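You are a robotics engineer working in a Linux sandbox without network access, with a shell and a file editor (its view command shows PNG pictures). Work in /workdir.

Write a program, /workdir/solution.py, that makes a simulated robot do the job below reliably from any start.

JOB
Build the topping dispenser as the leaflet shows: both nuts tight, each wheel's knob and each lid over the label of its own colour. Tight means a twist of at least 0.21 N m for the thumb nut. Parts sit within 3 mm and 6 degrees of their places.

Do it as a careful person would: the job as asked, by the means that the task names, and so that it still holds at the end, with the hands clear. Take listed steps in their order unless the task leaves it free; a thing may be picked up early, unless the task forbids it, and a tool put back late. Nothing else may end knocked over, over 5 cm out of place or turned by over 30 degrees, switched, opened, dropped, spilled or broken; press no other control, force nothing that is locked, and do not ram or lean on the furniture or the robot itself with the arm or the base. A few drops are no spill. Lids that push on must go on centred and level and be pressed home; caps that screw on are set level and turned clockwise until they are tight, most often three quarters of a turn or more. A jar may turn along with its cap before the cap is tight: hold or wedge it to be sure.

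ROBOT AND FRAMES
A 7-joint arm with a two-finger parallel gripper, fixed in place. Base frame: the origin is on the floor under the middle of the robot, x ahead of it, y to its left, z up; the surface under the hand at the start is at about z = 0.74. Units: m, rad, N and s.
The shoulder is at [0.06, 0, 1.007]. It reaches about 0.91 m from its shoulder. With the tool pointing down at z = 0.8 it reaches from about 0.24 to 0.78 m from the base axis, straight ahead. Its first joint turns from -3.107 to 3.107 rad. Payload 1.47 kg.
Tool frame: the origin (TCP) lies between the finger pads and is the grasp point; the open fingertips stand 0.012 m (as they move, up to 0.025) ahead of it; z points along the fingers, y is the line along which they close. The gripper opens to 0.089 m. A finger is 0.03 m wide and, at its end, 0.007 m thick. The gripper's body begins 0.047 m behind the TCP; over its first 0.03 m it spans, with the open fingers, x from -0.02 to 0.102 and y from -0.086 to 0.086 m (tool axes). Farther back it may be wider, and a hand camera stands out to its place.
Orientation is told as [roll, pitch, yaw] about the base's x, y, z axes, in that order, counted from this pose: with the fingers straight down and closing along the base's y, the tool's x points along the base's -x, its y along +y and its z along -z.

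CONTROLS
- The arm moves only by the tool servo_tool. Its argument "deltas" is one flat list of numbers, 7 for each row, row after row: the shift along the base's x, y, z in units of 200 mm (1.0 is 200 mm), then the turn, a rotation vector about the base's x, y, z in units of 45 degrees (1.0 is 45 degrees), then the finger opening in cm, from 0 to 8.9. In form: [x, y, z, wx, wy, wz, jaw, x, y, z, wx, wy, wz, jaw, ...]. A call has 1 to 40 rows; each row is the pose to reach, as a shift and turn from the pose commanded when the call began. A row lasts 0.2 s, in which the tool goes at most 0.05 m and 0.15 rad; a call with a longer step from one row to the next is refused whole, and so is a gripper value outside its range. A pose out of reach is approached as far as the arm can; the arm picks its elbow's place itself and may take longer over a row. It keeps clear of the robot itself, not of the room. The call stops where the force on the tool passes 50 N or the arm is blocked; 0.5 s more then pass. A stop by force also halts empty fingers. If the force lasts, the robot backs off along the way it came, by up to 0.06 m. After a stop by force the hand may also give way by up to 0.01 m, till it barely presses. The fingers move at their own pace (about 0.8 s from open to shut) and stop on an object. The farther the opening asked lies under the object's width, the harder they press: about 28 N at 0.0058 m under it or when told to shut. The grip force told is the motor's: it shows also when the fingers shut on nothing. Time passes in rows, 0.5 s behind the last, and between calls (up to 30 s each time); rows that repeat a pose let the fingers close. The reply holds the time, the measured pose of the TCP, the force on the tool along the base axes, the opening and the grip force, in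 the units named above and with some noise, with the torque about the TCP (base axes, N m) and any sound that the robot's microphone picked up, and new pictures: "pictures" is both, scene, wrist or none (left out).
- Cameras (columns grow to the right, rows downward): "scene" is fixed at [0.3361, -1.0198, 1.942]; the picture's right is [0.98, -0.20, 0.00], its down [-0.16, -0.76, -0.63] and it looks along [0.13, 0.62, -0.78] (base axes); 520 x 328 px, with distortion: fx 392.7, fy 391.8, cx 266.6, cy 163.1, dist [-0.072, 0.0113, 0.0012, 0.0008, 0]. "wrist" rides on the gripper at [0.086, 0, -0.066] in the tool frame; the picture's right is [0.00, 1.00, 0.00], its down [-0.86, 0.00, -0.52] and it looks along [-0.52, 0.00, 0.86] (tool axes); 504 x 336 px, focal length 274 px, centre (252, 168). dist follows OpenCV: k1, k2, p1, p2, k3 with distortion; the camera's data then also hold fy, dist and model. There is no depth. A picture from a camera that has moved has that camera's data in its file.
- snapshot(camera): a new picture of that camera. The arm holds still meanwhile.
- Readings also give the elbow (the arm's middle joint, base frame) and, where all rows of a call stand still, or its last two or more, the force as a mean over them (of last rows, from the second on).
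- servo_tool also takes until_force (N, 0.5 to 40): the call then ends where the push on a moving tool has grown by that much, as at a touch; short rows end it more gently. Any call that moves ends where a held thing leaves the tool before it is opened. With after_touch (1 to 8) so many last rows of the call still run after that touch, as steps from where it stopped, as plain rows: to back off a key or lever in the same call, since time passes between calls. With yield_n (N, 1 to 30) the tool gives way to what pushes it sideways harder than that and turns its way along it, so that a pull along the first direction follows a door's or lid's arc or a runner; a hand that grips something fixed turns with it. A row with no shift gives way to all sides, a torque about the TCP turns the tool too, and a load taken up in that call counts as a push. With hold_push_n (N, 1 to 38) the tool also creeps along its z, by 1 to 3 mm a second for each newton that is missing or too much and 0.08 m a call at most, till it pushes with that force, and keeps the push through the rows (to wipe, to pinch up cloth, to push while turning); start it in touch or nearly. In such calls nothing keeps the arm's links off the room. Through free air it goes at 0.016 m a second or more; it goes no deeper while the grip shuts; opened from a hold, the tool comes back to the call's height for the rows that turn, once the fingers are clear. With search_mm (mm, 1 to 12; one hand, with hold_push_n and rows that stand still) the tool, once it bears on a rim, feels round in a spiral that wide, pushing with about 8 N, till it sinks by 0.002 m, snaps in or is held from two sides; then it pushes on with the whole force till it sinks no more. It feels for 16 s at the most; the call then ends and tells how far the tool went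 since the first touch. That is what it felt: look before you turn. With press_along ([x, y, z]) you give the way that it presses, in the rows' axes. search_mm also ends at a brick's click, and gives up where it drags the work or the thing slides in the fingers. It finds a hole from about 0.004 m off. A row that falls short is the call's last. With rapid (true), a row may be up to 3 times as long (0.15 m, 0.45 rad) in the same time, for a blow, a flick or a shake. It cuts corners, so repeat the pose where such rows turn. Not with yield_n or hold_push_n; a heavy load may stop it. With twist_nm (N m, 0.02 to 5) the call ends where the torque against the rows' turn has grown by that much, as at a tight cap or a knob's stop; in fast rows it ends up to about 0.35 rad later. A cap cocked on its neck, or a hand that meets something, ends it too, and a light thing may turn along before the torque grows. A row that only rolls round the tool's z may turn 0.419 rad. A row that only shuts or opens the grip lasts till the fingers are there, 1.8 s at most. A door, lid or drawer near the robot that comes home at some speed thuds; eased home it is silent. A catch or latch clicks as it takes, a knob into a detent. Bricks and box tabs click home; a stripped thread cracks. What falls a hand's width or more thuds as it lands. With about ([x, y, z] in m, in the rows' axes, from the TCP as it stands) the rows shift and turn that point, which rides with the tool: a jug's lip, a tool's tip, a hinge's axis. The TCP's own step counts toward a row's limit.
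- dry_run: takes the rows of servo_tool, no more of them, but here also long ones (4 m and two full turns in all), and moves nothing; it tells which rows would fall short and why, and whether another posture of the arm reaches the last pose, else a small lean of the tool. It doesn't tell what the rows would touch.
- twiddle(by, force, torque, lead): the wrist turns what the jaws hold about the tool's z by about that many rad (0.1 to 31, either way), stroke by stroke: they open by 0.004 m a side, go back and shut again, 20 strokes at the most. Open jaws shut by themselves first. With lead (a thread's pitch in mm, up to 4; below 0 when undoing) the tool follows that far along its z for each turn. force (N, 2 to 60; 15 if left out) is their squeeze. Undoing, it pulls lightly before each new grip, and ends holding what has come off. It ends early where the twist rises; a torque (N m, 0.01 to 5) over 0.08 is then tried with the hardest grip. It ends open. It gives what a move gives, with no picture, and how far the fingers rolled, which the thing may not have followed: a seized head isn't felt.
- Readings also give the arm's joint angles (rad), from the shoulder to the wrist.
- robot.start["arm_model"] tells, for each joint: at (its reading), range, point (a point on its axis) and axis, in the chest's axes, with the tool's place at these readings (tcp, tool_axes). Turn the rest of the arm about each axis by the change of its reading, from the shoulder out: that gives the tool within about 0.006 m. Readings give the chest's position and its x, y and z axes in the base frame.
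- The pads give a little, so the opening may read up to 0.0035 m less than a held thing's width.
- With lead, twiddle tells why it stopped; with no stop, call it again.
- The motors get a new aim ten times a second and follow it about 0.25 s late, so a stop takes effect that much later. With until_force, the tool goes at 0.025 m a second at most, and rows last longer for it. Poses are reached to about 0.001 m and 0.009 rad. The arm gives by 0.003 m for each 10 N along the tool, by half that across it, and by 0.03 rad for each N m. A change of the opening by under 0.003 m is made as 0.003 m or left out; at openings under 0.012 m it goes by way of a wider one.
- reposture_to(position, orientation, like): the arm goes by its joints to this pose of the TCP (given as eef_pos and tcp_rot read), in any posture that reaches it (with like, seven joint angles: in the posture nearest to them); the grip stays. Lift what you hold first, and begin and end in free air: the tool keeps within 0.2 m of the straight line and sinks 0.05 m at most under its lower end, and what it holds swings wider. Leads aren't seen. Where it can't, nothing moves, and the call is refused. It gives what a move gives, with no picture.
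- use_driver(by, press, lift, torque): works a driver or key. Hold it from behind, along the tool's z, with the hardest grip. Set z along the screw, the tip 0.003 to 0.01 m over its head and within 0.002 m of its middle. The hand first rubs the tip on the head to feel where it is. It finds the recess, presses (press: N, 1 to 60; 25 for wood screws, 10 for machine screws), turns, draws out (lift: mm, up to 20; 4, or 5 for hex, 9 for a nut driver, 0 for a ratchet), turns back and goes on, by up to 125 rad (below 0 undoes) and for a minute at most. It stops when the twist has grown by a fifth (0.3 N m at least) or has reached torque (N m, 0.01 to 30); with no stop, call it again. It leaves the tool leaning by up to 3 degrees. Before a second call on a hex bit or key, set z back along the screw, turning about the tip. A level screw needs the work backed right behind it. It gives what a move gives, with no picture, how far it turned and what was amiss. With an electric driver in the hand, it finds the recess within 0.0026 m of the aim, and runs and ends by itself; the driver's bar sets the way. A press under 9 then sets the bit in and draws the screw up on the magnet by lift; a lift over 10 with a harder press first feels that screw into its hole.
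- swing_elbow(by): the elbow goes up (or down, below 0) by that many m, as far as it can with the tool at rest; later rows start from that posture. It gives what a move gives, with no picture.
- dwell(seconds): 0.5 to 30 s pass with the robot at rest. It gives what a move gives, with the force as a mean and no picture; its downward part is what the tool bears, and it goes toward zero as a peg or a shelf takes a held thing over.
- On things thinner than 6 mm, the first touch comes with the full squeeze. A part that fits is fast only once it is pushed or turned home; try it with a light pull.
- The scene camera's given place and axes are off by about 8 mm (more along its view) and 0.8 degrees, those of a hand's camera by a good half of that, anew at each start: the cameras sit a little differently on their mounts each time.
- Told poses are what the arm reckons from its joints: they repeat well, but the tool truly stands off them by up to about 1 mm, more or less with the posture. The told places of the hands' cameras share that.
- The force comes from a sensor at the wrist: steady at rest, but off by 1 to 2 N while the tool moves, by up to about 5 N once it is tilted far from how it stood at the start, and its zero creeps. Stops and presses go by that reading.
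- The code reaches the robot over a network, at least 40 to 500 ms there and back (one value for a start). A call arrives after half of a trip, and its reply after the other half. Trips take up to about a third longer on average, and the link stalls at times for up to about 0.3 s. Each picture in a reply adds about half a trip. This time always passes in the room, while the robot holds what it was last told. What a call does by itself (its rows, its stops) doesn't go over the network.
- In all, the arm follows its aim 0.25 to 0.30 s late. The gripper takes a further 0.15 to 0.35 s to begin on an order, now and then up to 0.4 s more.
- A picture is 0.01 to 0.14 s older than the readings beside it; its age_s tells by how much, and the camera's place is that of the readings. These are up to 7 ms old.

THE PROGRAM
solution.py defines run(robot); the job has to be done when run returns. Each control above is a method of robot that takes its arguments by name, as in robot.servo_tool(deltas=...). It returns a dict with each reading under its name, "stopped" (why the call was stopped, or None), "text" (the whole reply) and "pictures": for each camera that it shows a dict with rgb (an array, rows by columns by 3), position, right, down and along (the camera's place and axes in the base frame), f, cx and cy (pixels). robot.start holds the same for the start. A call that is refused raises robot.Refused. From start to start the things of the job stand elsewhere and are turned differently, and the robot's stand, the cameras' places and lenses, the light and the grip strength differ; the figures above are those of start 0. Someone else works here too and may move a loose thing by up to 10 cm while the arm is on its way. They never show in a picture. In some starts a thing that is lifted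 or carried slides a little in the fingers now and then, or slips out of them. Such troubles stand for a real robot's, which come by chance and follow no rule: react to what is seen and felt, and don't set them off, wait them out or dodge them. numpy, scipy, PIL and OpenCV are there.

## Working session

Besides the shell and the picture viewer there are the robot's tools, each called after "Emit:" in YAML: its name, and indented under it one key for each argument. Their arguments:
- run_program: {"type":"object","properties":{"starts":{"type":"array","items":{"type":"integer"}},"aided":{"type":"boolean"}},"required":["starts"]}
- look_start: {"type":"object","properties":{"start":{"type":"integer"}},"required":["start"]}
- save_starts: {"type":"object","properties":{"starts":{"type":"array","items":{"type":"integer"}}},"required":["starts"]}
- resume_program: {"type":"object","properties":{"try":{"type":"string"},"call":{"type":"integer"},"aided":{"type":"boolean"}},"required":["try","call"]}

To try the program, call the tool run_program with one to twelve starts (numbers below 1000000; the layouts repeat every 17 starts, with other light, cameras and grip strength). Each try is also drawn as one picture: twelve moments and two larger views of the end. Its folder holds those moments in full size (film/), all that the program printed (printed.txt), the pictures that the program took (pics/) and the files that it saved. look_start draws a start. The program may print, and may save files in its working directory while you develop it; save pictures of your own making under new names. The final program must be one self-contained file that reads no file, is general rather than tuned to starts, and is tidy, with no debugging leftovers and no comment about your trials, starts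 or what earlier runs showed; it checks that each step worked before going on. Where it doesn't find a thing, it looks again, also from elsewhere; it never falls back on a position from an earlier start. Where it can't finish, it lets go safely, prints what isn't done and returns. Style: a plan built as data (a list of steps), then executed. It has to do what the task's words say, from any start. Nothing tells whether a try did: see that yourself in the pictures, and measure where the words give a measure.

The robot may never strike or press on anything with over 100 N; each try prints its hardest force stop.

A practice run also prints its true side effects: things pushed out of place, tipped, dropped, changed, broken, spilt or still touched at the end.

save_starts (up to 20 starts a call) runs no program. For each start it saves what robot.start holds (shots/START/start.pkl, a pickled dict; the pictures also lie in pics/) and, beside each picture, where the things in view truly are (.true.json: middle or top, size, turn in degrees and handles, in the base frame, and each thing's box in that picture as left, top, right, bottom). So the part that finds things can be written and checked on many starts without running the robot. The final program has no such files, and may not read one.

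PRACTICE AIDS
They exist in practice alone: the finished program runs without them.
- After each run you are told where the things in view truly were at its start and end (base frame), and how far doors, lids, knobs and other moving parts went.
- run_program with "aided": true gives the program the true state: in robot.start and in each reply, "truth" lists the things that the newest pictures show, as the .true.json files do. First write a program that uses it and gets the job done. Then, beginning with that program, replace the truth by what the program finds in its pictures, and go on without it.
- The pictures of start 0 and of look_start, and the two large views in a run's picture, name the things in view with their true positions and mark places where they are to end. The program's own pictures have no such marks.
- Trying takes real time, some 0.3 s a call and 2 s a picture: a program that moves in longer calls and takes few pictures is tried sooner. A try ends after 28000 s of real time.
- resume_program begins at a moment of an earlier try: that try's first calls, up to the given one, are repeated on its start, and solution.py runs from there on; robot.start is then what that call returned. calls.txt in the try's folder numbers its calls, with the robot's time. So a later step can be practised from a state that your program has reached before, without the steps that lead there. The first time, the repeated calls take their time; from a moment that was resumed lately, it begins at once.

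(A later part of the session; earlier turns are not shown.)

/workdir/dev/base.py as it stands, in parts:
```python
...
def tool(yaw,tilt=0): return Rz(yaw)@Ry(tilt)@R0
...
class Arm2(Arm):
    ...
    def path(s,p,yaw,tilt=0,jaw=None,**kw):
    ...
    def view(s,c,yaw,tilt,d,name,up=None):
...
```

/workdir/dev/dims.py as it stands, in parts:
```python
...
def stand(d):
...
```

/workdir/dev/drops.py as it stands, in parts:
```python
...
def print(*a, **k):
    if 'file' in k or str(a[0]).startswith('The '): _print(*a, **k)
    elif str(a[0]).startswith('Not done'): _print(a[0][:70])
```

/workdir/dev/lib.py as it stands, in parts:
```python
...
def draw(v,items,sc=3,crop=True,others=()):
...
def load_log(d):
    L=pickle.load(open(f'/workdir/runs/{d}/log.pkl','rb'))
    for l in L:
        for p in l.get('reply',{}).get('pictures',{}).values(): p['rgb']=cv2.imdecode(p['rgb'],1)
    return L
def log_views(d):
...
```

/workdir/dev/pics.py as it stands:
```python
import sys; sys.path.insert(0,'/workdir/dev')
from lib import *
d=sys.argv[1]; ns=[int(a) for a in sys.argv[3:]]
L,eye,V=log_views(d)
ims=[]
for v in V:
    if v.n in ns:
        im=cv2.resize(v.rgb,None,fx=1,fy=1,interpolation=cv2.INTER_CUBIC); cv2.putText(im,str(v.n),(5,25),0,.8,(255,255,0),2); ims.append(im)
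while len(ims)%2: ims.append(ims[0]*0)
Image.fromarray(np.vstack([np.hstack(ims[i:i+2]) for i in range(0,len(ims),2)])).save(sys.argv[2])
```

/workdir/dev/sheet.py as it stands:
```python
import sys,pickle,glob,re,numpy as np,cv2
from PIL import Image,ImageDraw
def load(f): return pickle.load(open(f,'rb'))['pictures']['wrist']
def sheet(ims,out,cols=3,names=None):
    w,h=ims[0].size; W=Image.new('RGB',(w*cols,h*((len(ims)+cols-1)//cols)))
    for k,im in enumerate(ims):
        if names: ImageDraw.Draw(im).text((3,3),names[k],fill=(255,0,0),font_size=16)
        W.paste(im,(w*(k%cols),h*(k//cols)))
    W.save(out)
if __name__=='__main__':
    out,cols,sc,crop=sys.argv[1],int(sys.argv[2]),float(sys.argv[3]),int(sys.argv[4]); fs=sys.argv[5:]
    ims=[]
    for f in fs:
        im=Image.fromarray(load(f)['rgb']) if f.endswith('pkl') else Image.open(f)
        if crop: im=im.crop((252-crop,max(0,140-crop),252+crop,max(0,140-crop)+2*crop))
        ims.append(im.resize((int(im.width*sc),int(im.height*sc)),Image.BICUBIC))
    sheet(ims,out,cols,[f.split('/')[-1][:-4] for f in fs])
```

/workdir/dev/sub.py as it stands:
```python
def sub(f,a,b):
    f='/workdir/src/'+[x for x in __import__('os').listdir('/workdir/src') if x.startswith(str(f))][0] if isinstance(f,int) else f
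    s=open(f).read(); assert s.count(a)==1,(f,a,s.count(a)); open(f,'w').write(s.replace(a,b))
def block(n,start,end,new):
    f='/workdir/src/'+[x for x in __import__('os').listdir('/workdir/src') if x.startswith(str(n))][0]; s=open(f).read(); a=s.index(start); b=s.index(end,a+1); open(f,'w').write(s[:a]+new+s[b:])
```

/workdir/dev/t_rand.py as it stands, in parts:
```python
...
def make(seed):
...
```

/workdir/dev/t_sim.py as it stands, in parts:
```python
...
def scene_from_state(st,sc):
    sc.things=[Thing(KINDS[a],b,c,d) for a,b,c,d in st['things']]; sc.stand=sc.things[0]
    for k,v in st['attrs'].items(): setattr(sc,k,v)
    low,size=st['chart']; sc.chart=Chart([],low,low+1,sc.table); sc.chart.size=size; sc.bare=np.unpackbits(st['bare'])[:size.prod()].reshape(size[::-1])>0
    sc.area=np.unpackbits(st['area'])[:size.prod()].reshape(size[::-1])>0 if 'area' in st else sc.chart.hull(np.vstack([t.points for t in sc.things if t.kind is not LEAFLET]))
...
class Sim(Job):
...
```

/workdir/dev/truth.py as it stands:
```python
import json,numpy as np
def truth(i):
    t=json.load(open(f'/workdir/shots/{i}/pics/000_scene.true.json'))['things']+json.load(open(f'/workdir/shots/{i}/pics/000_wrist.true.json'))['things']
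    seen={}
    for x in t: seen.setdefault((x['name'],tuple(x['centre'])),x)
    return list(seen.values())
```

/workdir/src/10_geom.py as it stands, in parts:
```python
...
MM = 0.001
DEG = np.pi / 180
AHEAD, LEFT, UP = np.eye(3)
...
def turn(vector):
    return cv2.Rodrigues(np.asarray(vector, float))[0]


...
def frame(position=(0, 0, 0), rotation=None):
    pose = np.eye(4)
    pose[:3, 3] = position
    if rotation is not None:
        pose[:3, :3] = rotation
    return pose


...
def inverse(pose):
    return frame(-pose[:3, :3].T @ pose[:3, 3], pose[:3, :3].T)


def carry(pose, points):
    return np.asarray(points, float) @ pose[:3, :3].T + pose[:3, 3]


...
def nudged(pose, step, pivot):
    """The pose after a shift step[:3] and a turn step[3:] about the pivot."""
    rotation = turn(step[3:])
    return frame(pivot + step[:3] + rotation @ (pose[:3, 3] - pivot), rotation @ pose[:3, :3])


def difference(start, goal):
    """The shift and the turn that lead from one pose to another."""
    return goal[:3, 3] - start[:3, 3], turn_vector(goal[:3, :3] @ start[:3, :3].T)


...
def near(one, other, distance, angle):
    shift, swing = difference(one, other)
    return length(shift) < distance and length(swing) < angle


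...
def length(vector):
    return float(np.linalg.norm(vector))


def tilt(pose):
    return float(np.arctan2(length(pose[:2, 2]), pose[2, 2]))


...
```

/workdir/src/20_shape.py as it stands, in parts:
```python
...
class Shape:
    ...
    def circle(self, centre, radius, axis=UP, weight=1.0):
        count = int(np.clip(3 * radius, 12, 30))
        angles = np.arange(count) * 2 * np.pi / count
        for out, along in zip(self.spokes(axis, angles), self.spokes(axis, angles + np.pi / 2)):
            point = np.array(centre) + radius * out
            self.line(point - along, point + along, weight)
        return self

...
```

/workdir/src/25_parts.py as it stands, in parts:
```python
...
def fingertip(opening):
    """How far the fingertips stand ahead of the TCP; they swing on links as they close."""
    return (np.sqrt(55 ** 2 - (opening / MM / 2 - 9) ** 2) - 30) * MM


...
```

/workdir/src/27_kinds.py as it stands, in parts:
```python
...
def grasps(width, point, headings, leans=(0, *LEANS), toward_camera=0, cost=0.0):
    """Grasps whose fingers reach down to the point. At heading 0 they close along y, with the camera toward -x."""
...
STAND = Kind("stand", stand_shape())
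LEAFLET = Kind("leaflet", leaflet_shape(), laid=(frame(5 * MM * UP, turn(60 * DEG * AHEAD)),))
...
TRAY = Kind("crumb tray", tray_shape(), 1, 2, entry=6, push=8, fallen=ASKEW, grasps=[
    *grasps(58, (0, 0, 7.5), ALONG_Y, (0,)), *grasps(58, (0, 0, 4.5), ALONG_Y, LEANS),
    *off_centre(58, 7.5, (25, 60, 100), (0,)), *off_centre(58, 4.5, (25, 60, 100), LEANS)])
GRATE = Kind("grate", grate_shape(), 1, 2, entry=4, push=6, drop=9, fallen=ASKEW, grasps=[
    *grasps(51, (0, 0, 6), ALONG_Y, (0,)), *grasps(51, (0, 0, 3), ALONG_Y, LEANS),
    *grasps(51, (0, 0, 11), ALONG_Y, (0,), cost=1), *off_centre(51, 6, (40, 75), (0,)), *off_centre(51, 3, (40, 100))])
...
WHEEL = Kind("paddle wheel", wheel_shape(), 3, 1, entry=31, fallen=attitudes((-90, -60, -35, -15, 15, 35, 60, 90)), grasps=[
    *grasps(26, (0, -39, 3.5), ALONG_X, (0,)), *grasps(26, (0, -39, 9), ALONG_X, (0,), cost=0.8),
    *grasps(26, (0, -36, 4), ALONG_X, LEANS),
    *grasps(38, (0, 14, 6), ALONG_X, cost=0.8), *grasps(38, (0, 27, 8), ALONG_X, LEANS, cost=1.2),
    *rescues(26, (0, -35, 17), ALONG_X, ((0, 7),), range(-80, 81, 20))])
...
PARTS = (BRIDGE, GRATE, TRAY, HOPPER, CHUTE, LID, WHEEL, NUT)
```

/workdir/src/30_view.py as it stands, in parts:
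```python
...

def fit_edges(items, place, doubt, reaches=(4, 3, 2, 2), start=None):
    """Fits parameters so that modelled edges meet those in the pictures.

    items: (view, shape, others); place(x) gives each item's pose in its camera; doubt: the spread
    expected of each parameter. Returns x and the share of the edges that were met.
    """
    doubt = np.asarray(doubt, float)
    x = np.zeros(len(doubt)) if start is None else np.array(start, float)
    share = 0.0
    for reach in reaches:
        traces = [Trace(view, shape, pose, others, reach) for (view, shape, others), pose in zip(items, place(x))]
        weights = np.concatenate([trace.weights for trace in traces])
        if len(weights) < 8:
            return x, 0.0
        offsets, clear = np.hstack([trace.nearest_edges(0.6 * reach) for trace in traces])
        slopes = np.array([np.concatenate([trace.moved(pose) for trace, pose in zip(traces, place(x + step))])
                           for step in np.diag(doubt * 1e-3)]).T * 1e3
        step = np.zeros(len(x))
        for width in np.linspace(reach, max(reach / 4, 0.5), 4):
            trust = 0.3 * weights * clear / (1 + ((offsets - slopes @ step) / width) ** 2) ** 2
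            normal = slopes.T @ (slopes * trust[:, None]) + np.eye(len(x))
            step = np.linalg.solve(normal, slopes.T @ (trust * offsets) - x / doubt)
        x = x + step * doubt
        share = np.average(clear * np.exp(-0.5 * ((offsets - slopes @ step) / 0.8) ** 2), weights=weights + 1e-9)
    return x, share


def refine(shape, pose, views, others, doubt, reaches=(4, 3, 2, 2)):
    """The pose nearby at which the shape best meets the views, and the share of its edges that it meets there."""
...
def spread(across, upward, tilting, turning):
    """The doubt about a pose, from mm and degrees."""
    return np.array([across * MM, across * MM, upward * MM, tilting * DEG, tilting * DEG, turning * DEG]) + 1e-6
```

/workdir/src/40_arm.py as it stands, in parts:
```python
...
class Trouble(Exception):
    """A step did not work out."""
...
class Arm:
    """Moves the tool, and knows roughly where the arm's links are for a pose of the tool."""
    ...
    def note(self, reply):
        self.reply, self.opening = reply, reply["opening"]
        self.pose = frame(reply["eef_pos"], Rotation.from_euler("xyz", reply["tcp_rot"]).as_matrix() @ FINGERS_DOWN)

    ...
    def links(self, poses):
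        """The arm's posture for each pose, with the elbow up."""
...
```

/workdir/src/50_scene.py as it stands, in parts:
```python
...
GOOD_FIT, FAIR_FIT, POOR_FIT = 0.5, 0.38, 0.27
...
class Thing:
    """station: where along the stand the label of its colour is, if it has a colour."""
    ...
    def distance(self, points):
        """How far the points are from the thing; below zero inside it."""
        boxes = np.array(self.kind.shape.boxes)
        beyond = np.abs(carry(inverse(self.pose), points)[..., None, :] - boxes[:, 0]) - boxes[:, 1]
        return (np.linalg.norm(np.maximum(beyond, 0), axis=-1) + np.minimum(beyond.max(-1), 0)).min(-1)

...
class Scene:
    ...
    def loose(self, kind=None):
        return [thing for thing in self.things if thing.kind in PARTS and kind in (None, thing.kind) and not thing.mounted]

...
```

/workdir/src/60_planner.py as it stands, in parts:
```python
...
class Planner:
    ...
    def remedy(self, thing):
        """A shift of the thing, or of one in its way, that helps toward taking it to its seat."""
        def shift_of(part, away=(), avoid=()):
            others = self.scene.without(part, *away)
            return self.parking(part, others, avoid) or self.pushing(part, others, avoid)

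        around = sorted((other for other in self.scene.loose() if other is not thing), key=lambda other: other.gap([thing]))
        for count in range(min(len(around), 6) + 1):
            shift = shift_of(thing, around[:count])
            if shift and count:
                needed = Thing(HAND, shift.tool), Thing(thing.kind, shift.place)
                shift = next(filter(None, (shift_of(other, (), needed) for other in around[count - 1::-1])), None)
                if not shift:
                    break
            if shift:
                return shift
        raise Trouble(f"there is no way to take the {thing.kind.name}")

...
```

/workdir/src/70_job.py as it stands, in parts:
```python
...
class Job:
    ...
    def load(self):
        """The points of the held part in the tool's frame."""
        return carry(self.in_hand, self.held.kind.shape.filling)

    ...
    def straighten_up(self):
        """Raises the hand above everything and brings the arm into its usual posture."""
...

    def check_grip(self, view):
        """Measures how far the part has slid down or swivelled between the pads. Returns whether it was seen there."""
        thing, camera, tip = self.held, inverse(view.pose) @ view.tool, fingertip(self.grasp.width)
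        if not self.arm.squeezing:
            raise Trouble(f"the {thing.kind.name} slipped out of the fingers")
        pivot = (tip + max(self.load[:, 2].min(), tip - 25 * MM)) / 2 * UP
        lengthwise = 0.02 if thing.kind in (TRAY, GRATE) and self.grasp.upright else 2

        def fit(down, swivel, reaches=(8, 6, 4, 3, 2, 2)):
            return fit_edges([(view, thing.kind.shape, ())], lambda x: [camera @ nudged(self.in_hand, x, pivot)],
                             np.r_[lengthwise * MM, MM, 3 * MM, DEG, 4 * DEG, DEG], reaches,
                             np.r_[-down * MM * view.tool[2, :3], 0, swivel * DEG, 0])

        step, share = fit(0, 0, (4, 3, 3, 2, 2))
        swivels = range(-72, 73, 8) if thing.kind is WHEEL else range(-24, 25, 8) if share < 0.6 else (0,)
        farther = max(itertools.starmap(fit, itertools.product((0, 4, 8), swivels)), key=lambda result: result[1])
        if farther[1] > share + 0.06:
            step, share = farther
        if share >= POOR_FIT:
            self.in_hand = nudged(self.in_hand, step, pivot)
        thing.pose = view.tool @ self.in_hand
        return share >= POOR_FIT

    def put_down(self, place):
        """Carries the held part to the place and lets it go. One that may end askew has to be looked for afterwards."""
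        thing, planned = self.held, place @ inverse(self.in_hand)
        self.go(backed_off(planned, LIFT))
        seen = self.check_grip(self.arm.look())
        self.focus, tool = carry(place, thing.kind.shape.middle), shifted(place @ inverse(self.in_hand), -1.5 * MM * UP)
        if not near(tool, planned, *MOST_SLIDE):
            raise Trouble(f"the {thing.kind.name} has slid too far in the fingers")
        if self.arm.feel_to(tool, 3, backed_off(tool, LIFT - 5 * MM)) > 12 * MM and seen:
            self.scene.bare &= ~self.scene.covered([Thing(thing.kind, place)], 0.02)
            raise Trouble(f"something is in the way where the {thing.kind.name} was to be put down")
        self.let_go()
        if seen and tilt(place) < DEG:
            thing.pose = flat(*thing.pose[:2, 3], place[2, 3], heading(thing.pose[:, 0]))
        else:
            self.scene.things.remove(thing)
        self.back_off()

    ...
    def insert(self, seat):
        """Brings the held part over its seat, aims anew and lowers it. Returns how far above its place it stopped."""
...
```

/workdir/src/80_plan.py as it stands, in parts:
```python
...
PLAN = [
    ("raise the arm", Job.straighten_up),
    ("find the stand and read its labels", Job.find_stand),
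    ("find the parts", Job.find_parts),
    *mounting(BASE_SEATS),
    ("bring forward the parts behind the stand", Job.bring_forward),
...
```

```bash
cd /workdir && cat > dev/t_ik.py <<'E'
import sys; sys.path.insert(0,'/workdir/dev')
from lib import *
class Chain:
    def __init__(s,start):
        m=start['arm_model']; ch=frame(start['chest position'],np.transpose(start['chest axes']))
        s.at=np.array(m['at']); s.p=carry(ch,m['point']); s.a=np.array(m['axis'])@ch[:3,:3].T; s.T=ch@frame(m['tcp'],np.transpose(m['tool_axes'])); s.range=np.array(m['range'])
    def fk(s,q):
        T=np.eye(4); P=[];A=[]
        for p,a,d in zip(s.p,s.a,q-s.at):
            P.append(carry(T,p)); A.append(T[:3,:3]@a); R=turn(a*d); T=T@frame(p-R@p,R)
        T=T@s.T; P=np.array(P);A=np.array(A)
        return T,np.vstack([np.cross(A,T[:3,3]-P).T,A.T]),P
    def track(s,q,pose,w=np.ones(7)):
        for _ in range(3):
            T,J,P=s.fk(q); e=np.concatenate(difference(T,pose)); q=q+w*(np.linalg.pinv(J*w)@e)
        return q
if __name__=='__main__':
    L=pickle.load(open(f'/workdir/runs/{sys.argv[1]}/log.pkl','rb')); C=Chain(L[0]['reply']); print(C.range.T); L=[l for l in L if 'reply' in l]; E=[]
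    for a,b in itertools.pairwise(L):
        if b['name']!='servo_tool' or len(b['kw']['deltas'])<56 or 'until_force' in b['kw']: continue
        q0=q=np.array(a['reply']['joint angles']); T=C.fk(q)[0]; R=np.reshape(b['kw']['deltas'],(-1,7))
        if b['reply']['stopped']: R=R[:int(re.findall(r'row (\d+)',b['reply']['stopped'])[0])-1]
        for r in R: q=C.track(q,nudged(T,np.r_[r[:3]*.2,r[3:6]*45*DEG],T[:3,3]))
        q1=np.array(b['reply']['joint angles']); E.append((b['n'],q0[2],q[2],q1[2]))
    E=np.array(E); print('q3 change rms',np.std(E[:,3]-E[:,1]),'model err rms',np.std(E[:,3]-E[:,2])); print(E[np.argsort(-abs(E[:,3]-E[:,1]))[:8]]); print(E[np.argsort(-abs(E[:,3]-E[:,2]))[:4]])
E
python dev/t_ik.py 018_start207; python dev/pics.py 018_start208 /tmp/p1.png 275 282 288 290
```

```text
[[-3.054 -2.025 -3.054 -0.052 -3.054 -1.658 -3.054]
 [ 3.054  2.059  3.054  3.159  3.054  3.107  3.054]]
q3 change rms 0.33276562703954543 model err rms 0.023612264553760358
[[375.     -0.035   1.067   1.011]
 [378.      1.065   0.135   0.126]
 [ 20.     -0.309   0.312   0.384]
 [262.     -0.195  -0.764  -0.763]
 [310.     -1.002  -0.479  -0.457]
 [174.     -0.211   0.323   0.326]
 [ 48.      0.668   0.155   0.166]
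 [236.     -0.384  -0.844  -0.857]]
[[ 20.     -0.309   0.312   0.384]
 [ 15.     -0.482  -0.594  -0.658]
 [375.     -0.035   1.067   1.011]
 [278.     -0.803  -0.557  -0.511]]
```

View /tmp/p1.png

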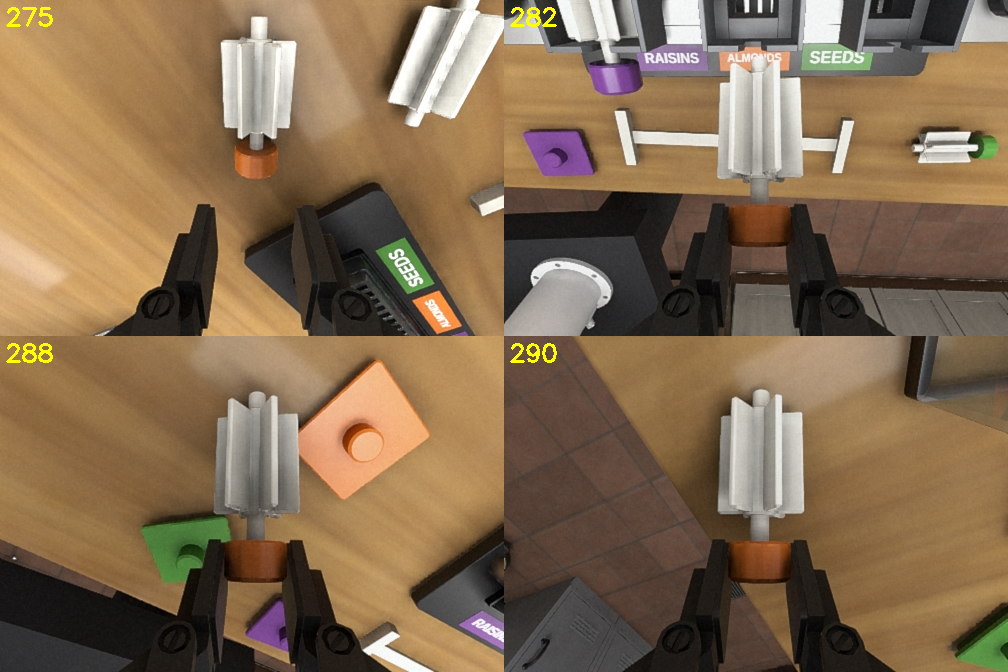

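```bash
cd /workdir && cat > dev/t_fore.py <<'E'
import sys; sys.path.insert(0,'/workdir/dev')
from t_ik import *
from types import SimpleNamespace as NS
KINDS={k.name:k for k in PARTS+(STAND,LEAFLET)}
for d in sys.argv[1:]:
    L=pickle.load(open(f'{d}/log.pkl','rb')); C=Chain(L[0]['reply']); things=[]; a=L[0]; out=[]; arm=Arm(NS(start=L[0]['reply']))
    for b in L[1:]:
        if b['name']=='state': things=[Thing(KINDS[k],p) for k,p,_,m in b['things'] if m or k=='leaflet']
        if 'reply' not in b: continue
        if b['name']=='swing_elbow': print('   swing',a['reply']['joint angles'],b['reply']['joint angles'])
        if b['name']=='servo_tool' and things and len(b['kw']['deltas'])>7:
            q=np.array(a['reply']['joint angles']); T=C.fk(q)[0]; R=np.reshape(b['kw']['deltas'],(-1,7)); m=re.findall(r'row (\d+)',b['reply']['stopped'] or '')
            if m: R=R[:max(int(m[0])-1,1)]
            best=[]
            for r in R:
                pose=nudged(T,np.r_[r[:3]*.2,r[3:6]*45*DEG],T[:3,3]); q=C.track(q,pose); P=C.fk(q)[2]
                seg=P[5]+np.linspace(0,1,9)[:,None]*(P[3]-P[5]); po=arm.links(pose[None]); mseg=po.wrist+np.linspace(0,1,9)[:,None]*(po.elbow-po.wrist)
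                g,k=min((t.distance(seg).min(),t.kind.name) for t in things)
                best.append((round(g*1000),round(1000*min(t.distance(mseg).min() for t in things)),k[:4],b['n'],'lean',round(180-tilt(pose)/DEG),'dev',round(1000*length(po.elbow[0]-P[3]))))
            out.append(min(best))
        a=b
    print(d[5:],[' '.join(map(str,o)) for o in sorted(out)[:3] if o[0]<85])
E
OMP_NUM_THREADS=1 python dev/t_fore.py runs/01[478]_*; cat > /tmp/w.py <<'E'
import sys; sys.path.insert(0,'/workdir/dev')
from lib import *
L,eye,V=log_views('018_start208'); eye.error=[l for l in L if l['name']=='state'][0]['error']
ih=inverse(WHEEL.grasps[0].tool); ih2=inverse(WHEEL.grasps[1].tool); ih=ih if carry(ih,WHEEL.shape.middle)[0]>0 else ih2
ims=[]
for v in V:
    if v.n in (282,290):
        cam=inverse(v.pose)@v.tool; pivot=0.012*UP; R=[]
        for down,sw,roll in itertools.product((0,5,10),range(-72,73,8),range(-20,31,10)):
            x,s=fit_edges([(v,WHEEL.shape,())],lambda x:[cam@nudged(ih,x[:6],pivot)@nudged(frame(),np.r_[0,0,0,0,x[6],0],WHEEL.shape.middle)],np.r_[3*MM,MM,3*MM,DEG,4*DEG,4*DEG,4*DEG],(8,6,4,3,2,2),np.r_[0,0,down*MM,0,sw*DEG,0,roll*DEG])
            R.append((s,x))
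        R.sort(key=lambda r:-r[0])
        for s,x in R[:2]: print(round(s,2),x[:3]*1000,x[3:]/DEG)
E
python /tmp/w.py
```

```text
014_start102 []
014_start104 []
014_start105 []
014_start107 []
014_start108 []
014_start109 []
014_start110 []
014_start111 ['75 89 hopp 340 lean 15 dev 26']
014_start113 []
014_start114 ['74 82 hopp 402 lean 0 dev 38']
014_start115 ['78 83 hopp 390 lean 15 dev 63']
014_start118 []
017_start107 []
017_start113 []
017_start120 []
017_start123 []
017_start127 []
017_start129 []
017_start133 ['83 83 lid 383 lean 28 dev 1']
017_start134 []
017_start136 ['81 82 lid 453 lean 15 dev 42']
017_start142 []
018_start205 []
018_start206 []
018_start207 ['78 142 hopp 375 lean 33 dev 191']
018_start208 []
018_start209 []
018_start211 []
018_start213 ['80 89 hopp 335 lean 15 dev 18', '80 91 lid 377 lean 28 dev 38']
018_start215 []
018_start216 ['55 79 hopp 350 lean 40 dev 51', '71 92 hopp 352 lean 40 dev 55', '71 96 hopp 353 lean 40 dev 88']
018_start217 ['80 82 hopp 340 lean 15 dev 32']
0.31 [-2.403  0.056  4.959] [ 0.058 -5.436  1.588  0.935]
0.3 [-2.447 -0.403  5.096] [-0.231 -5.498 -0.571 -3.622]
0.26 [-1.257  0.629 13.057] [ -0.185 -18.916  -1.008  -3.284]
0.25 [-2.702  0.152 13.476] [ -0.156 -23.077   0.563  -2.439]
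```

```bash
cd /workdir && cat > /tmp/w.py <<'E'
import sys; sys.path.insert(0,'/workdir/dev')
from lib import *
L,eye,V=log_views('018_start208'); eye.error=[l for l in L if l['name']=='state'][0]['error']
ih=inverse(WHEEL.grasps[0].tool); ih2=inverse(WHEEL.grasps[1].tool); ih=ih if carry(ih,WHEEL.shape.middle)[0]>0 else ih2
ims=[]
for v in V:
    if v.n in (282,290):
        cam=inverse(v.pose)@v.tool; pivot=0.012*UP; R=[]
        P=lambda x:nudged(ih,x[:6],pivot)@nudged(frame(),np.r_[0,0,0,0,x[6],0],WHEEL.shape.middle)
        for down,sw,ax in itertools.product((0,6,12),range(-48,-10,8),(-12,-6,0,6,12)):
            x,s=fit_edges([(v,WHEEL.shape,())],lambda x:[cam@P(x)],np.r_[4*MM,MM,4*MM,DEG,4*DEG,4*DEG,6*DEG],(8,6,4,3,2,2),np.r_[ax*MM,0,down*MM,0,sw*DEG,0,0])
            R.append((s,x))
        R.sort(key=lambda r:-r[0])
        for s,x in R[:2]: print(round(s,2),x[:3]*1000,x[3:]/DEG)
        ims.append(draw(v,[(WHEEL.shape,v.tool@P(R[0][1]))]))
o=Image.new('RGB',(800,400)); [o.paste(im,(400*i,0)) for i,im in enumerate(ims)]; o.save('/tmp/p2.png')
E
python /tmp/w.py
```

```text
0.27 [-0.385  0.318 14.235] [-0.034 -8.835 -2.577 -1.465]
0.27 [3.178 0.08  9.119] [ 0.038 -7.591 -0.531  1.383]
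0.25 [ 0.378  0.556 13.869] [-0.077 -7.201 -2.049 -3.047]
0.25 [ 0.243  0.647 13.948] [-0.074 -7.869 -2.013 -3.014]
```

View /tmp/p2.png

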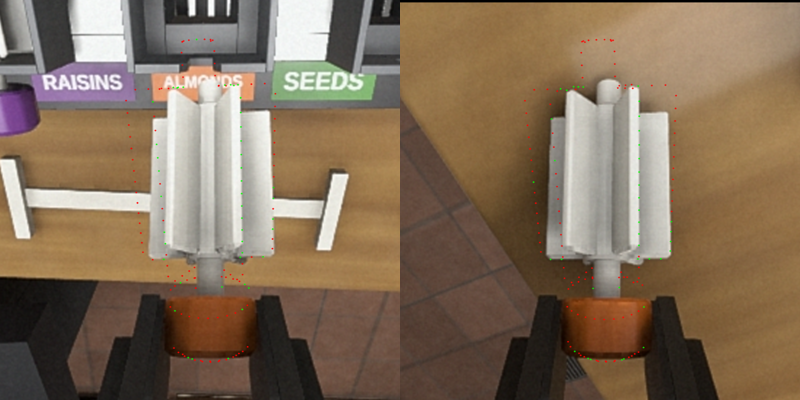

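```bash
cd /workdir && grep -n "fit_edges" src/*.py | cut -c1-120; python - <<'E'
import sys; sys.path.insert(0,'dev')
from sub import *
block(70,"    def check_grip","    def put_down",'''    def check_grip(self, view):
        """Measures how far the part has slid down or swivelled between the pads. Returns whether it was seen there."""
        thing, camera, tip = self.held, inverse(view.pose) @ view.tool, fingertip(self.grasp.width)
        if not self.arm.squeezing:
            raise Trouble(f"the {thing.kind.name} slipped out of the fingers")
        pivot = (tip + max(self.load[:, 2].min(), tip - 25 * MM)) / 2 * UP
        lengthwise = 0.02 if thing.kind in (TRAY, GRATE) and self.grasp.upright else 2

        def fit(down, swivel, reaches=(8, 6, 4, 3, 2, 2)):
            start = nudged(self.in_hand, np.r_[-down * MM * view.tool[2, :3], 0, swivel * DEG, 0], pivot)
            step, met = fit_edges([(view, thing.kind.shape, ())], lambda x: [camera @ nudged(start, x, pivot)],
                                  np.r_[lengthwise * MM, MM, 3 * MM, DEG, 4 * DEG, DEG], reaches)
            return nudged(start, step, pivot), met

        pose, share = fit(0, 0, (4, 3, 3, 2, 2))
        swivels = range(-72, 73, 8) if thing.kind is WHEEL else range(-24, 25, 8) if share < 0.6 else (0,)
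        farther = max(itertools.starmap(fit, itertools.product((0, 4, 8), swivels)), key=lambda result: result[1])
        if farther[1] > share + 0.06:
            pose, share = farther
        if share >= POOR_FIT:
            self.in_hand = pose
        thing.pose = view.tool @ self.in_hand
        return share >= POOR_FIT

''')
sub(30,"def fit_edges(items, place, doubt, reaches=(4, 3, 2, 2), start=None):","def fit_edges(items, place, doubt, reaches=(4, 3, 2, 2)):")
sub(30,"""    x = np.zeros(len(doubt)) if start is None else np.array(start, float)
    share = 0.0
""","""    x, share = np.zeros(len(doubt)), 0.0
""")
E
cat > dev/t_grip2.py <<'E'
"""re-runs check_grip on logged grips; prints those that differ from the logged result"""
import sys; sys.path.insert(0,'/workdir/dev')
from lib import *
from types import SimpleNamespace as NS
KINDS={k.name:k for k in PARTS}; N=0
for d in sys.argv[1:]:
    d=d.split('/')[-1]; L,eye,V=log_views(d); V={v.n:v for v in V}
    notes={int(m[0]):np.array(re.findall(r'-?[\d.]+(?:e[-+]\d+)?',m[1]),float) for m in re.findall(r'\[(\d+)\]   grip [a-z ]+ (\[.*\])',open(f'/workdir/runs/{d}/note.txt').read())}
    for l in L:
        if l.get('tag')!='grip': continue
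        v=V[l['n']]; eye.error=l['error']; k,p=l['items'][0]; old=inverse(v.tool)@p; x=notes[l['n']]; ih=inverse(frame(x[:3]*MM,turn(x[3:]*DEG)))@old; K=KINDS[k]
        g=min(K.grasps,key=lambda g:length(np.concatenate(difference(g.tool,inverse(ih)))*[30,30,30,1,1,1]))
        j=Job.__new__(Job); j.held=Thing(K,p); j.grasp=g; j.in_hand=ih; j.arm=NS(squeezing=True); ok=j.check_grip(v); N+=1
        m=lambda P:carry(P,K.shape.middle)*1000; sh=lambda P:refine(K.shape,v.tool@P,[v],(),spread(0,0,0,0),(2,))[1]
        if length(m(j.in_hand)-m(old))>1 or not near(old,j.in_hand,1,1.5*DEG) or not ok:
            print(d,l['n'],k,ok,'old',(m(old)-m(ih)).round(1),(difference(ih,old)[1][1]/DEG).round(1),round(sh(old),2),'new',(m(j.in_hand)-m(ih)).round(1),(difference(ih,j.in_hand)[1][1]/DEG).round(1),round(sh(j.in_hand),2))
print(N)
E
export OMP_NUM_THREADS=1; python dev/t_grip2.py runs/017_* > /tmp/a.txt 2>&1 & python dev/t_grip2.py runs/018_* > /tmp/b.txt 2>&1; wait; cat /tmp/a.txt /tmp/b.txt | tail -40
```

```text
src/30_view.py:142:def fit_edges(items, place, doubt, reaches=(4, 3, 2, 2), start=None):
src/30_view.py:174:    step, share = fit_edges([(view, shape, others) for view in views], lambda x: backs @ nudged(pose,
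src/50_scene.py:192:            x, share = fit_edges([(view, STAND.shape, ()) for view in views], place,
src/50_scene.py:277:        step, share = fit_edges([(view, thing.kind.shape, self.in_front_of(thing)) for view, thing i
src/70_job.py:223:            return fit_edges([(view, thing.kind.shape, ())], lambda x: [camera @ nudged(self.in_hand, 
017_start120 139 thumb nut True old [-0.  -0.1  0.6] 1.4 0.66 new [-1.2 -0.1  1.9] -1.1 0.73
017_start120 161 thumb nut True old [-0.  -0.1  0.5] 2.0 0.66 new [-1.4 -0.1  2. ] -1.4 0.73
193
018_start208 174 thumb nut True old [-0.6  0.   0.4] 1.0 0.55 new [-5.   0.   4.4] -3.1 0.68
018_start208 282 paddle wheel True old [0. 0. 0.] 0.0 0.2 new [-6.   0.2 31.6] -38.8 0.53
018_start208 285 paddle wheel True old [0. 0. 0.] 0.0 0.23 new [-10.9  -0.2  34.4] -47.7 0.49
018_start208 288 paddle wheel True old [0. 0. 0.] 0.0 0.16 new [-7.1  0.3 33.1] -38.2 0.54
018_start208 290 paddle wheel True old [0. 0. 0.] 0.0 0.15 new [-6.   0.6 31.2] -38.9 0.59
018_start216 328 hopper True old [-0.7  0.   1.9] 0.2 0.63 new [ 0.1 -0.2  0.8] 0.0 0.62
018_start217 151 thumb nut True old [0.1 0.  0.3] 1.0 0.66 new [-0.8 -0.1  1.3] -1.5 0.73
018_start217 406 lid True old [-0.1 -0.8  0.9] 0.5 0.56 new [ 0.9 -0.   0.3] -0.4 0.58
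201
```

```bash
cd /workdir && python - <<'E'
import sys; sys.path.insert(0,'dev')
from sub import *
sub(70,"""            start = nudged(self.in_hand, np.r_[-down * MM * view.tool[2, :3], 0, swivel * DEG, 0], pivot)
            step, met = fit_edges([(view, thing.kind.shape, ())], lambda x: [camera @ nudged(start, x, pivot)],
                                  np.r_[lengthwise * MM, MM, 3 * MM, DEG, 4 * DEG, DEG], reaches)
            return nudged(start, step, pivot), met
""","""            turned = nudged(self.in_hand, np.r_[0, 0, 0, swivel * DEG * LEFT], pivot)
            step, met = fit_edges([(view, thing.kind.shape, ())], lambda x: [camera @ nudged(turned, x, pivot)],
                                  np.r_[lengthwise * MM, MM, 3 * MM, DEG, 4 * DEG, DEG], reaches,
                                  np.r_[-down * MM * view.tool[2, :3], 0, 0, 0])
            return nudged(turned, step, pivot), met
""")
sub(30,"def fit_edges(items, place, doubt, reaches=(4, 3, 2, 2)):","def fit_edges(items, place, doubt, reaches=(4, 3, 2, 2), start=None):")
sub(30,"""    x, share = np.zeros(len(doubt)), 0.0
""","""    x = np.zeros(len(doubt)) if start is None else np.array(start, float)
    share = 0.0
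""")
E
export OMP_NUM_THREADS=1; python dev/t_grip2.py runs/017_* runs/016_* > /tmp/a.txt 2>&1 & python dev/t_grip2.py runs/018_* > /tmp/b.txt 2>&1; wait; cat /tmp/a.txt /tmp/b.txt | tail -40; grep -h "  grip" runs/01[78]_*/note.txt | python -c "
import sys,re,numpy as np
for l in sys.stdin:
    x=np.array(re.findall(r'-?[\d.]+(?:e[-+]\d+)?',l.split('grip')[1]),float)
    if abs(x[:3]).max()>2.5 or abs(x[3:]).max()>4: print(l.strip()[:90])" | head -20
```

```text
017_start120 472 lid True old [ 0.5 -0.4 -0.5] 0.7 0.44 new [-0.1 -0.1  0.8] -6.2 0.5
016_start105 401 lid True old [ 0.8 -0.1 -0.5] -0.3 0.65 new [-0.2 -0.   0.9] 4.8 0.67
233
018_start208 174 thumb nut True old [-0.6  0.   0.4] 1.0 0.55 new [ 0.6 -0.1  0.1] 6.3 0.65
018_start208 282 paddle wheel True old [0. 0. 0.] 0.0 0.2 new [-5.2  0.2 30.5] -38.0 0.52
018_start208 285 paddle wheel True old [0. 0. 0.] 0.0 0.23 new [-6.   0.6 31. ] -41.2 0.53
018_start208 288 paddle wheel True old [0. 0. 0.] 0.0 0.16 new [-6.6  0.3 31.7] -39.7 0.53
018_start208 290 paddle wheel True old [0. 0. 0.] 0.0 0.15 new [-5.5  0.6 30.3] -39.9 0.6
018_start216 328 hopper True old [-0.7  0.   1.9] 0.2 0.63 new [ 0.1 -0.2  0.8] 0.0 0.62
018_start217 406 lid True old [-0.1 -0.8  0.9] 0.5 0.56 new [ 0.9 -0.   0.3] -0.4 0.58
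201
[342]   grip chute [-0.3 -0.2  5.6] [-0.   0.3  0. ] True
[59]   grip crumb tray [-7.1 -0.6  1.5] [ 0.1 24.7  0.3] True
[242]   grip hopper [-1.7 -0.1  6.7] [-0.1  1.2  0. ] True
[272]   grip hopper [-2.6  0.1  1.1] [-0.1 -0.1 -0.1] True
[238]   grip chute [-0.2  0.   3.6] [-0.1  0.4  0.3] True
[331]   grip hopper [ 0.1 -0.2  7.7] [-0.3 -0.3 -0.4] True
```

```bash
cd /workdir && python - <<'E'
import sys; sys.path.insert(0,'dev')
from sub import *
block(70,"        def fit(down, swivel","        thing.pose = view.tool @ self.in_hand",'''        def fit(down, swivel, reaches=(8, 6, 4, 3, 2, 2)):
            return fit_edges([(view, thing.kind.shape, ())], lambda x: [camera @ nudged(self.in_hand, x, pivot)],
                             np.r_[lengthwise * MM, MM, 3 * MM, DEG, max(abs(swivel) / 2, 4) * DEG, DEG], reaches,
                             np.r_[-down * MM * view.tool[2, :3], 0, swivel * DEG, 0])

        step, share = fit(0, 0, (4, 3, 3, 2, 2))
        swivels = range(-72, 73, 8) if thing.kind is WHEEL else range(-24, 25, 8) if share < 0.6 else (0,)
        farther = max(itertools.starmap(fit, itertools.product((0, 4, 8), swivels)), key=lambda result: result[1])
        if farther[1] > share + 0.06:
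            step, share = farther
        if share >= POOR_FIT:
            self.in_hand = nudged(self.in_hand, step, pivot)
''')
E
export OMP_NUM_THREADS=1; python dev/t_grip2.py runs/017_* runs/016_* > /tmp/a.txt 2>&1 & python dev/t_grip2.py runs/018_* > /tmp/b.txt 2>&1; wait; cat /tmp/a.txt /tmp/b.txt | tail -40; cat dev/t_fall.py | head -50; ls dev
```

```text
016_start105 401 lid True old [ 0.8 -0.1 -0.5] -0.3 0.65 new [-0.2 -0.1  0.9] 4.5 0.67
233
018_start208 174 thumb nut True old [-0.6  0.   0.4] 1.0 0.55 new [ 0.3 -0.1  0.2] 4.4 0.66
018_start208 282 paddle wheel True old [0. 0. 0.] 0.0 0.2 new [-5.6  0.2 30.4] -40.2 0.53
018_start208 285 paddle wheel True old [0. 0. 0.] 0.0 0.23 new [-6.   0.6 31. ] -41.1 0.52
018_start208 288 paddle wheel True old [0. 0. 0.] 0.0 0.16 new [-6.3  0.4 31.2] -40.8 0.53
018_start208 290 paddle wheel True old [0. 0. 0.] 0.0 0.15 new [-5.5  0.6 30.4] -39.8 0.6
018_start216 328 hopper True old [-0.7  0.   1.9] 0.2 0.63 new [ 0.1 -0.2  0.8] 0.0 0.62
018_start217 406 lid True old [-0.1 -0.8  0.9] 0.5 0.56 new [ 0.9 -0.   0.3] -0.4 0.58
201
import sys; sys.path.insert(0,'/workdir/dev')
from t_sim import *
CASES=[(NUT,180,0),(NUT,90,0),(CHUTE,90,0),(CHUTE,90,90),(CHUTE,64,0),(CHUTE,180,0),(HOPPER,90,0),(HOPPER,90,90),(HOPPER,180,0),(LID,180,0),(LID,145,0),(LID,145,90),(WHEEL,90,0)]
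runs=['012_start15','012_start1','012_start4','012_start10','010_start2','010_start3']
def case(seed):
    rng=np.random.default_rng(seed); k,by,an=CASES[seed%len(CASES)]; j=Sim(runs[rng.integers(6)]); sc=j.scene; seats=j.planner.seats
    seat=[s for s in seats if s.kind is k][-1]
    for s in seats[:seats.index(seat)]:
        t=[t for t in sc.loose() if s.takes(t)][0]; t.pose=s.pose(sc.stand); t.mounted=True; sc.filled[s]=t
    t=[t for t in sc.loose() if seat.takes(t)][0]; p0=t.middle
    while True:
        p=p0+(seat.pose(sc.stand)[:3,3]-p0)*rng.random()+rng.normal(0,.05,3)
        t.pose=flat(*p[:2],sc.table,rng.random()*7)@k.lying(attitudes((by,),(an,))[1]); c=sc.chart.cells(p)
        if t.gap(sc.without(t))>.002 and sc.area[c[1],c[0]]: break
    j.straighten_up(); return j,t,seat,by
if __name__=='__main__':
  for seed in range(*map(int,sys.argv[1:])):
    j,t,seat,by=case(seed); t0=time.time(); where=carry(inverse(j.scene.stand.pose),t.middle)[:2].round(2); r=length((t.middle-j.arm.shoulder)[:2]); rel=wrap(heading(t.pose[:,2])-heading(t.middle-j.arm.shoulder))/DEG
    try: j.set_in(seat); res='ok'
    except Trouble as e: res='FAIL '+str(e)
    print(seed,t.kind.name,by,where,f'r{r:.2f} top{rel:.0f}',res,f'{time.time()-t0:.0f}s',' | '.join(j.out).replace(t.kind.name+' ',''),flush=True)
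base.py
brief.py
build.sh
calls.py
dims.py
dims2.py
drops.py
err0.npy
lib.py
notes.sh
ortho.py
pics.py
sheet.py
slips.py
sub.py
t1.py
t2.py
t3.py
t4.py
t5.py
t_cand.py
t_close.py
t_col.py
t_conf.py
t_det.py
t_elbow.py
t_fall.py
t_fore.py
t_grip.py
t_grip2.py
t_ik.py
t_inhand.py
t_last.py
t_model.py
t_moved.py
t_noise.py
t_rand.py
t_roll.py
t_rum.py
t_sim.py
t_stand.py
t_stock.py
topple.py
trace.py
truth.py
wrap.py
```

```bash
cd /workdir && python - <<'E'
import sys; sys.path.insert(0,'dev')
from sub import *
sub(70,"max(abs(swivel) / 2, 4) * DEG","max(abs(swivel) - 20, 4) * DEG")
E
cat dev/t_last.py; tail -8 dev/lib.py; cat > /tmp/v.py <<'E'
import sys; sys.path.insert(0,'/workdir/dev')
from t_rand import *
ims=[]
j=Sim('018_start208'); scene_from_state([l for l in load_log('018_start208') if l['name']=='state'][-1],j.scene); J=[j]
for i in (21,24,39,41,55,63,65):
    j=make(i); j.straighten_up()
    try:
        for title,action,*args in PLAN[3:6]: getattr(j,action.__name__)(*args)
    except Trouble: pass
    J.append(j)
for j in J:
    t=next(filter(j.planner.gets_cut_off,j.scene.loose())); im=np.full((300,300,3),255,np.uint8); S=inverse(j.scene.stand.pose)
    px=lambda P:np.int32(carry(S,P)[...,:2]*[250,-250]+[150,120])
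    for o in j.scene.things: cv2.polylines(im,[cv2.convexHull(px(o.points))],True,(255,0,0) if o is t else (0,0,0))
    cv2.circle(im,px(j.arm.shoulder),4,(0,0,255)); cv2.putText(im,f'{t.kind.name} r{length((t.middle-j.arm.shoulder)[:2]):.2f}',(5,295),0,.5,(0,0,0)); ims.append(im)
Image.fromarray(np.vstack([np.hstack(ims[:4]),np.hstack(ims[4:])])).save('/tmp/p3.png')
E
python /tmp/v.py
```

```text
import sys; sys.path.insert(0,'/workdir/dev')
from t_sim import *
def sim_at(d,n=9999):
    j=Sim(d); sc=j.scene; scene_from_state([l for l in load_log(d) if l['name']=='state' and l['n']<=n][-1],sc); j.all=list(sc.things)
    for s in j.planner.seats:
        for t in sc.built():
            if t.kind is s.kind and length(t.pose[:3,3]-s.pose(sc.stand)[:3,3])<.02: sc.filled[s]=t
    j.straighten_up(); return j,[s for s in j.planner.seats if s not in sc.filled][0]
if __name__=='__main__':
  for a in sys.argv[1:]:
    d,*n=a.split(':'); j,seat=sim_at(d,*map(int,n)); t0=time.time()
    try: j.set_in(seat); res='ok'
    except Trouble as e: res='FAIL '+str(e)
    print(a,res,f'{time.time()-t0:.0f}s',' | '.join(j.out))
        k=[k for k in PARTS+(STAND,) if t['name'].endswith(k.name)]
        if not k: continue
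        k=k[0]; c=[x for x in scene.things if x.kind is k]
        if not c: out.append('NO '+t['name']); continue
        x=min(c,key=lambda x:length(x.middle-t['centre'])); e=length(x.middle-t['centre'])*1000; a=wrap((heading(x.pose[:,0])-t['yaw']*DEG)*k.symmetry)/k.symmetry/DEG
        col={None:'',-80:'purple',0:'orange',80:'green'}[x.station]
        if e>2.2 or (abs(a)>2 and k is not NUT) or not t['name'].startswith(col): out.append(f"{t['name']} {e:.1f}mm {a:.0f}deg {col}")
    return out
```

View /tmp/p3.png

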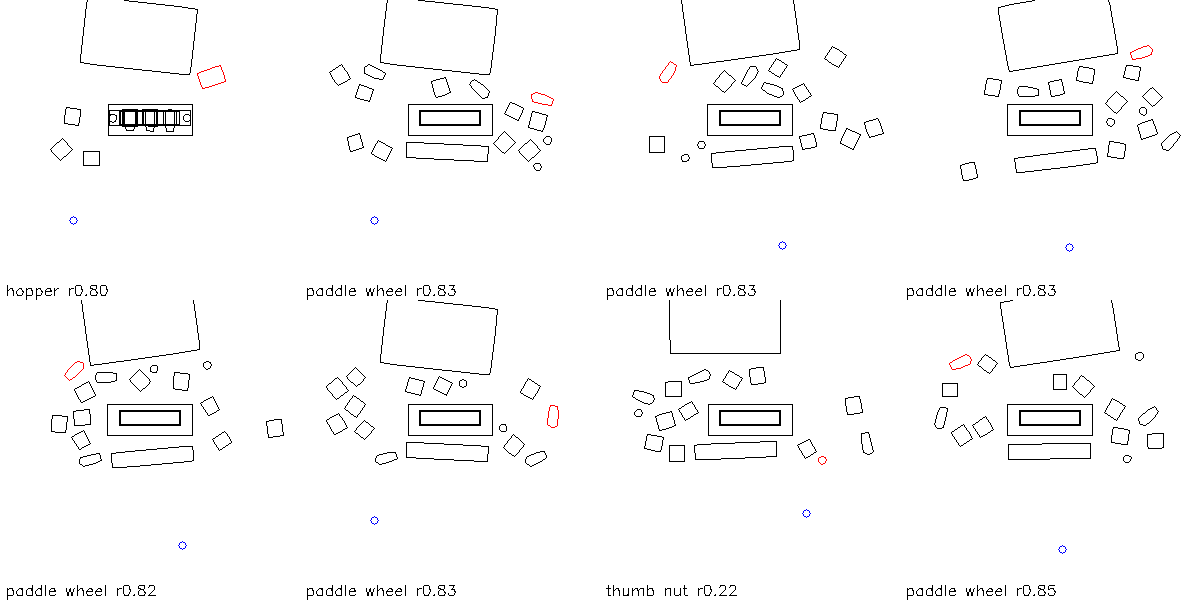

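```bash
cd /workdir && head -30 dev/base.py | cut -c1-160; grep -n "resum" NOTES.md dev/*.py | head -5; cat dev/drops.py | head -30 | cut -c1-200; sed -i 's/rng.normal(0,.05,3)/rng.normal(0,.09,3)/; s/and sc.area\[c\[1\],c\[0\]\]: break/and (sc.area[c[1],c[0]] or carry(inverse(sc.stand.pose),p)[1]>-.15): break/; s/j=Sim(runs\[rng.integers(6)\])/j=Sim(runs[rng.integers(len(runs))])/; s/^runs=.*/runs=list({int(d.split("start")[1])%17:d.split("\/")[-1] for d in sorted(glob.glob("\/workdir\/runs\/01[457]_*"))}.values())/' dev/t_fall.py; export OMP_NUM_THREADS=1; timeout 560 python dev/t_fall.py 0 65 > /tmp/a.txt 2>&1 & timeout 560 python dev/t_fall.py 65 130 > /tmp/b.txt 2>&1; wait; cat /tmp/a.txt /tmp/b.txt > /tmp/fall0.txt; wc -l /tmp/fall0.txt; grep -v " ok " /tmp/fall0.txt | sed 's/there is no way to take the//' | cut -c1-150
```

```text
import numpy as np, cv2, pickle, json
from scipy.spatial.transform import Rotation as Rot
R0=np.diag([-1.,1,-1])
def Rof(rpy): return Rot.from_euler('xyz',rpy).as_matrix()@R0
def rpy_of(R): return Rot.from_matrix(R@R0).as_euler('xyz')
def Rz(a): return Rot.from_euler('z',a).as_matrix()
def Ry(a): return Rot.from_euler('y',a).as_matrix()
def Rx(a): return Rot.from_euler('x',a).as_matrix()
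class Arm:
    def __init__(s,robot):
        s.r=robot; s.last=robot.start; s.p=np.array(robot.start['eef_pos'],float); s.R=Rof(robot.start['tcp_rot']); s.jaw=8.9; s.n=0
    def sync(s):
        s.p=np.array(s.last['eef_pos'],float); s.R=Rof(s.last['tcp_rot'])
    def go(s,p=None,R=None,jaw=None,step=0.045,astep=0.14,hold=0,**kw):
        p=s.p if p is None else np.array(p,float); R=s.R if R is None else R
        if jaw is not None: s.jaw=jaw
        while True:
            dp=p-s.p; rv=Rot.from_matrix(R@s.R.T).as_rotvec()
            n=max(1,int(np.ceil(max(np.linalg.norm(dp)/step,np.linalg.norm(rv)/astep))))
            m=min(n,40-hold)
            rows=[]
            for i in list(range(1,m+1))+[m]*hold:
                rows+=list(dp*i/n/0.2)+list(rv*i/n/(np.pi/4))+[s.jaw]
            s.last=s.r.servo_tool(deltas=[float(x) for x in rows],**kw)
            if s.last['stopped']:
                print('STOP',s.last['text']); s.sync(); return s.last
            s.p=s.p+dp*m/n; s.R=Rot.from_rotvec(rv*m/n).as_matrix()@s.R
            if m==n: break
        e=np.linalg.norm(np.array(s.last['eef_pos'])-p)
        if e>0.003: print('short',e,s.last['text'])


# ---- dev: drops at random while carrying
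DROP = dict(p=0.22, rng=None, armed=None, job=None)
def _arm_drop(s, goal):
    if DROP['rng'] is None: DROP['rng'] = np.random.default_rng(int(LOG[0]['reply']['pictures']['wrist']['rgb'].sum()))
    DROP['job'] = s; DROP['armed'] = DROP['rng'].random() if s.held and DROP['rng'].random() < DROP['p'] else None
hook(Job, 'go', None, _arm_drop)
_call = Arm.call
def _dcall(s, control, aim=None, **k):
    if DROP['armed'] is not None and control == 'servo_tool':
        R = np.reshape(k['deltas'], (-1, 7)).copy(); i = int(DROP['armed'] * len(R)); DROP['armed'] = None
        R = R[:i + 6]; R[max(i - 1, 0):, 6] = min(s.opening * 100 + 1.5, 8.9)
        note('DROP', DROP['job'].held.kind.name, i, 'of', len(k['deltas']) // 7, 'height', round(s.aim[2, 3] + R[i, 2] * .2 - .74, 3))
        _call(s, control, None, deltas=R.ravel().tolist()); s.rest()
        raise Trouble('(dropped for practice)')
    return _call(s, control, aim, **k)
Arm.call = _dcall
_print = print
def print(*a, **k):
    if 'file' in k or str(a[0]).startswith('The '): _print(*a, **k)
    elif str(a[0]).startswith('Not done'): _print(a[0][:70])
130 /tmp/fall0.txt
11 lid 145 [-0.36  0.22] r0.83 top33 FAIL  lid 9s 
25 paddle wheel 90 [-0.1  -0.09] r0.43 top-150 FAIL  paddle wheel 50s 
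33 hopper 90 [-0.36  0.19] r0.83 top-135 FAIL  hopper 31s SPIN [-2.7] None []
56 chute 64 [-0.46  0.33] r0.90 top-28 FAIL  chute 11s 
77 paddle wheel 90 [0.35 0.13] r0.81 top91 FAIL  paddle wheel 23s 
96 chute 180 [-0.39  0.23] r0.88 top-117 FAIL  chute 33s SPIN [-2.7] None []
101 lid 145 [-0.09  0.16] r0.70 top-91 FAIL  lid 4s SPIN [-2.6] None []
124 hopper 90 [-0.36  0.13] r0.79 top46 FAIL  hopper 57s SPIN [-2.7] None []
129 paddle wheel 90 [ 0.22 -0.14] r0.23 top-143 FAIL  paddle wheel 6s 
```

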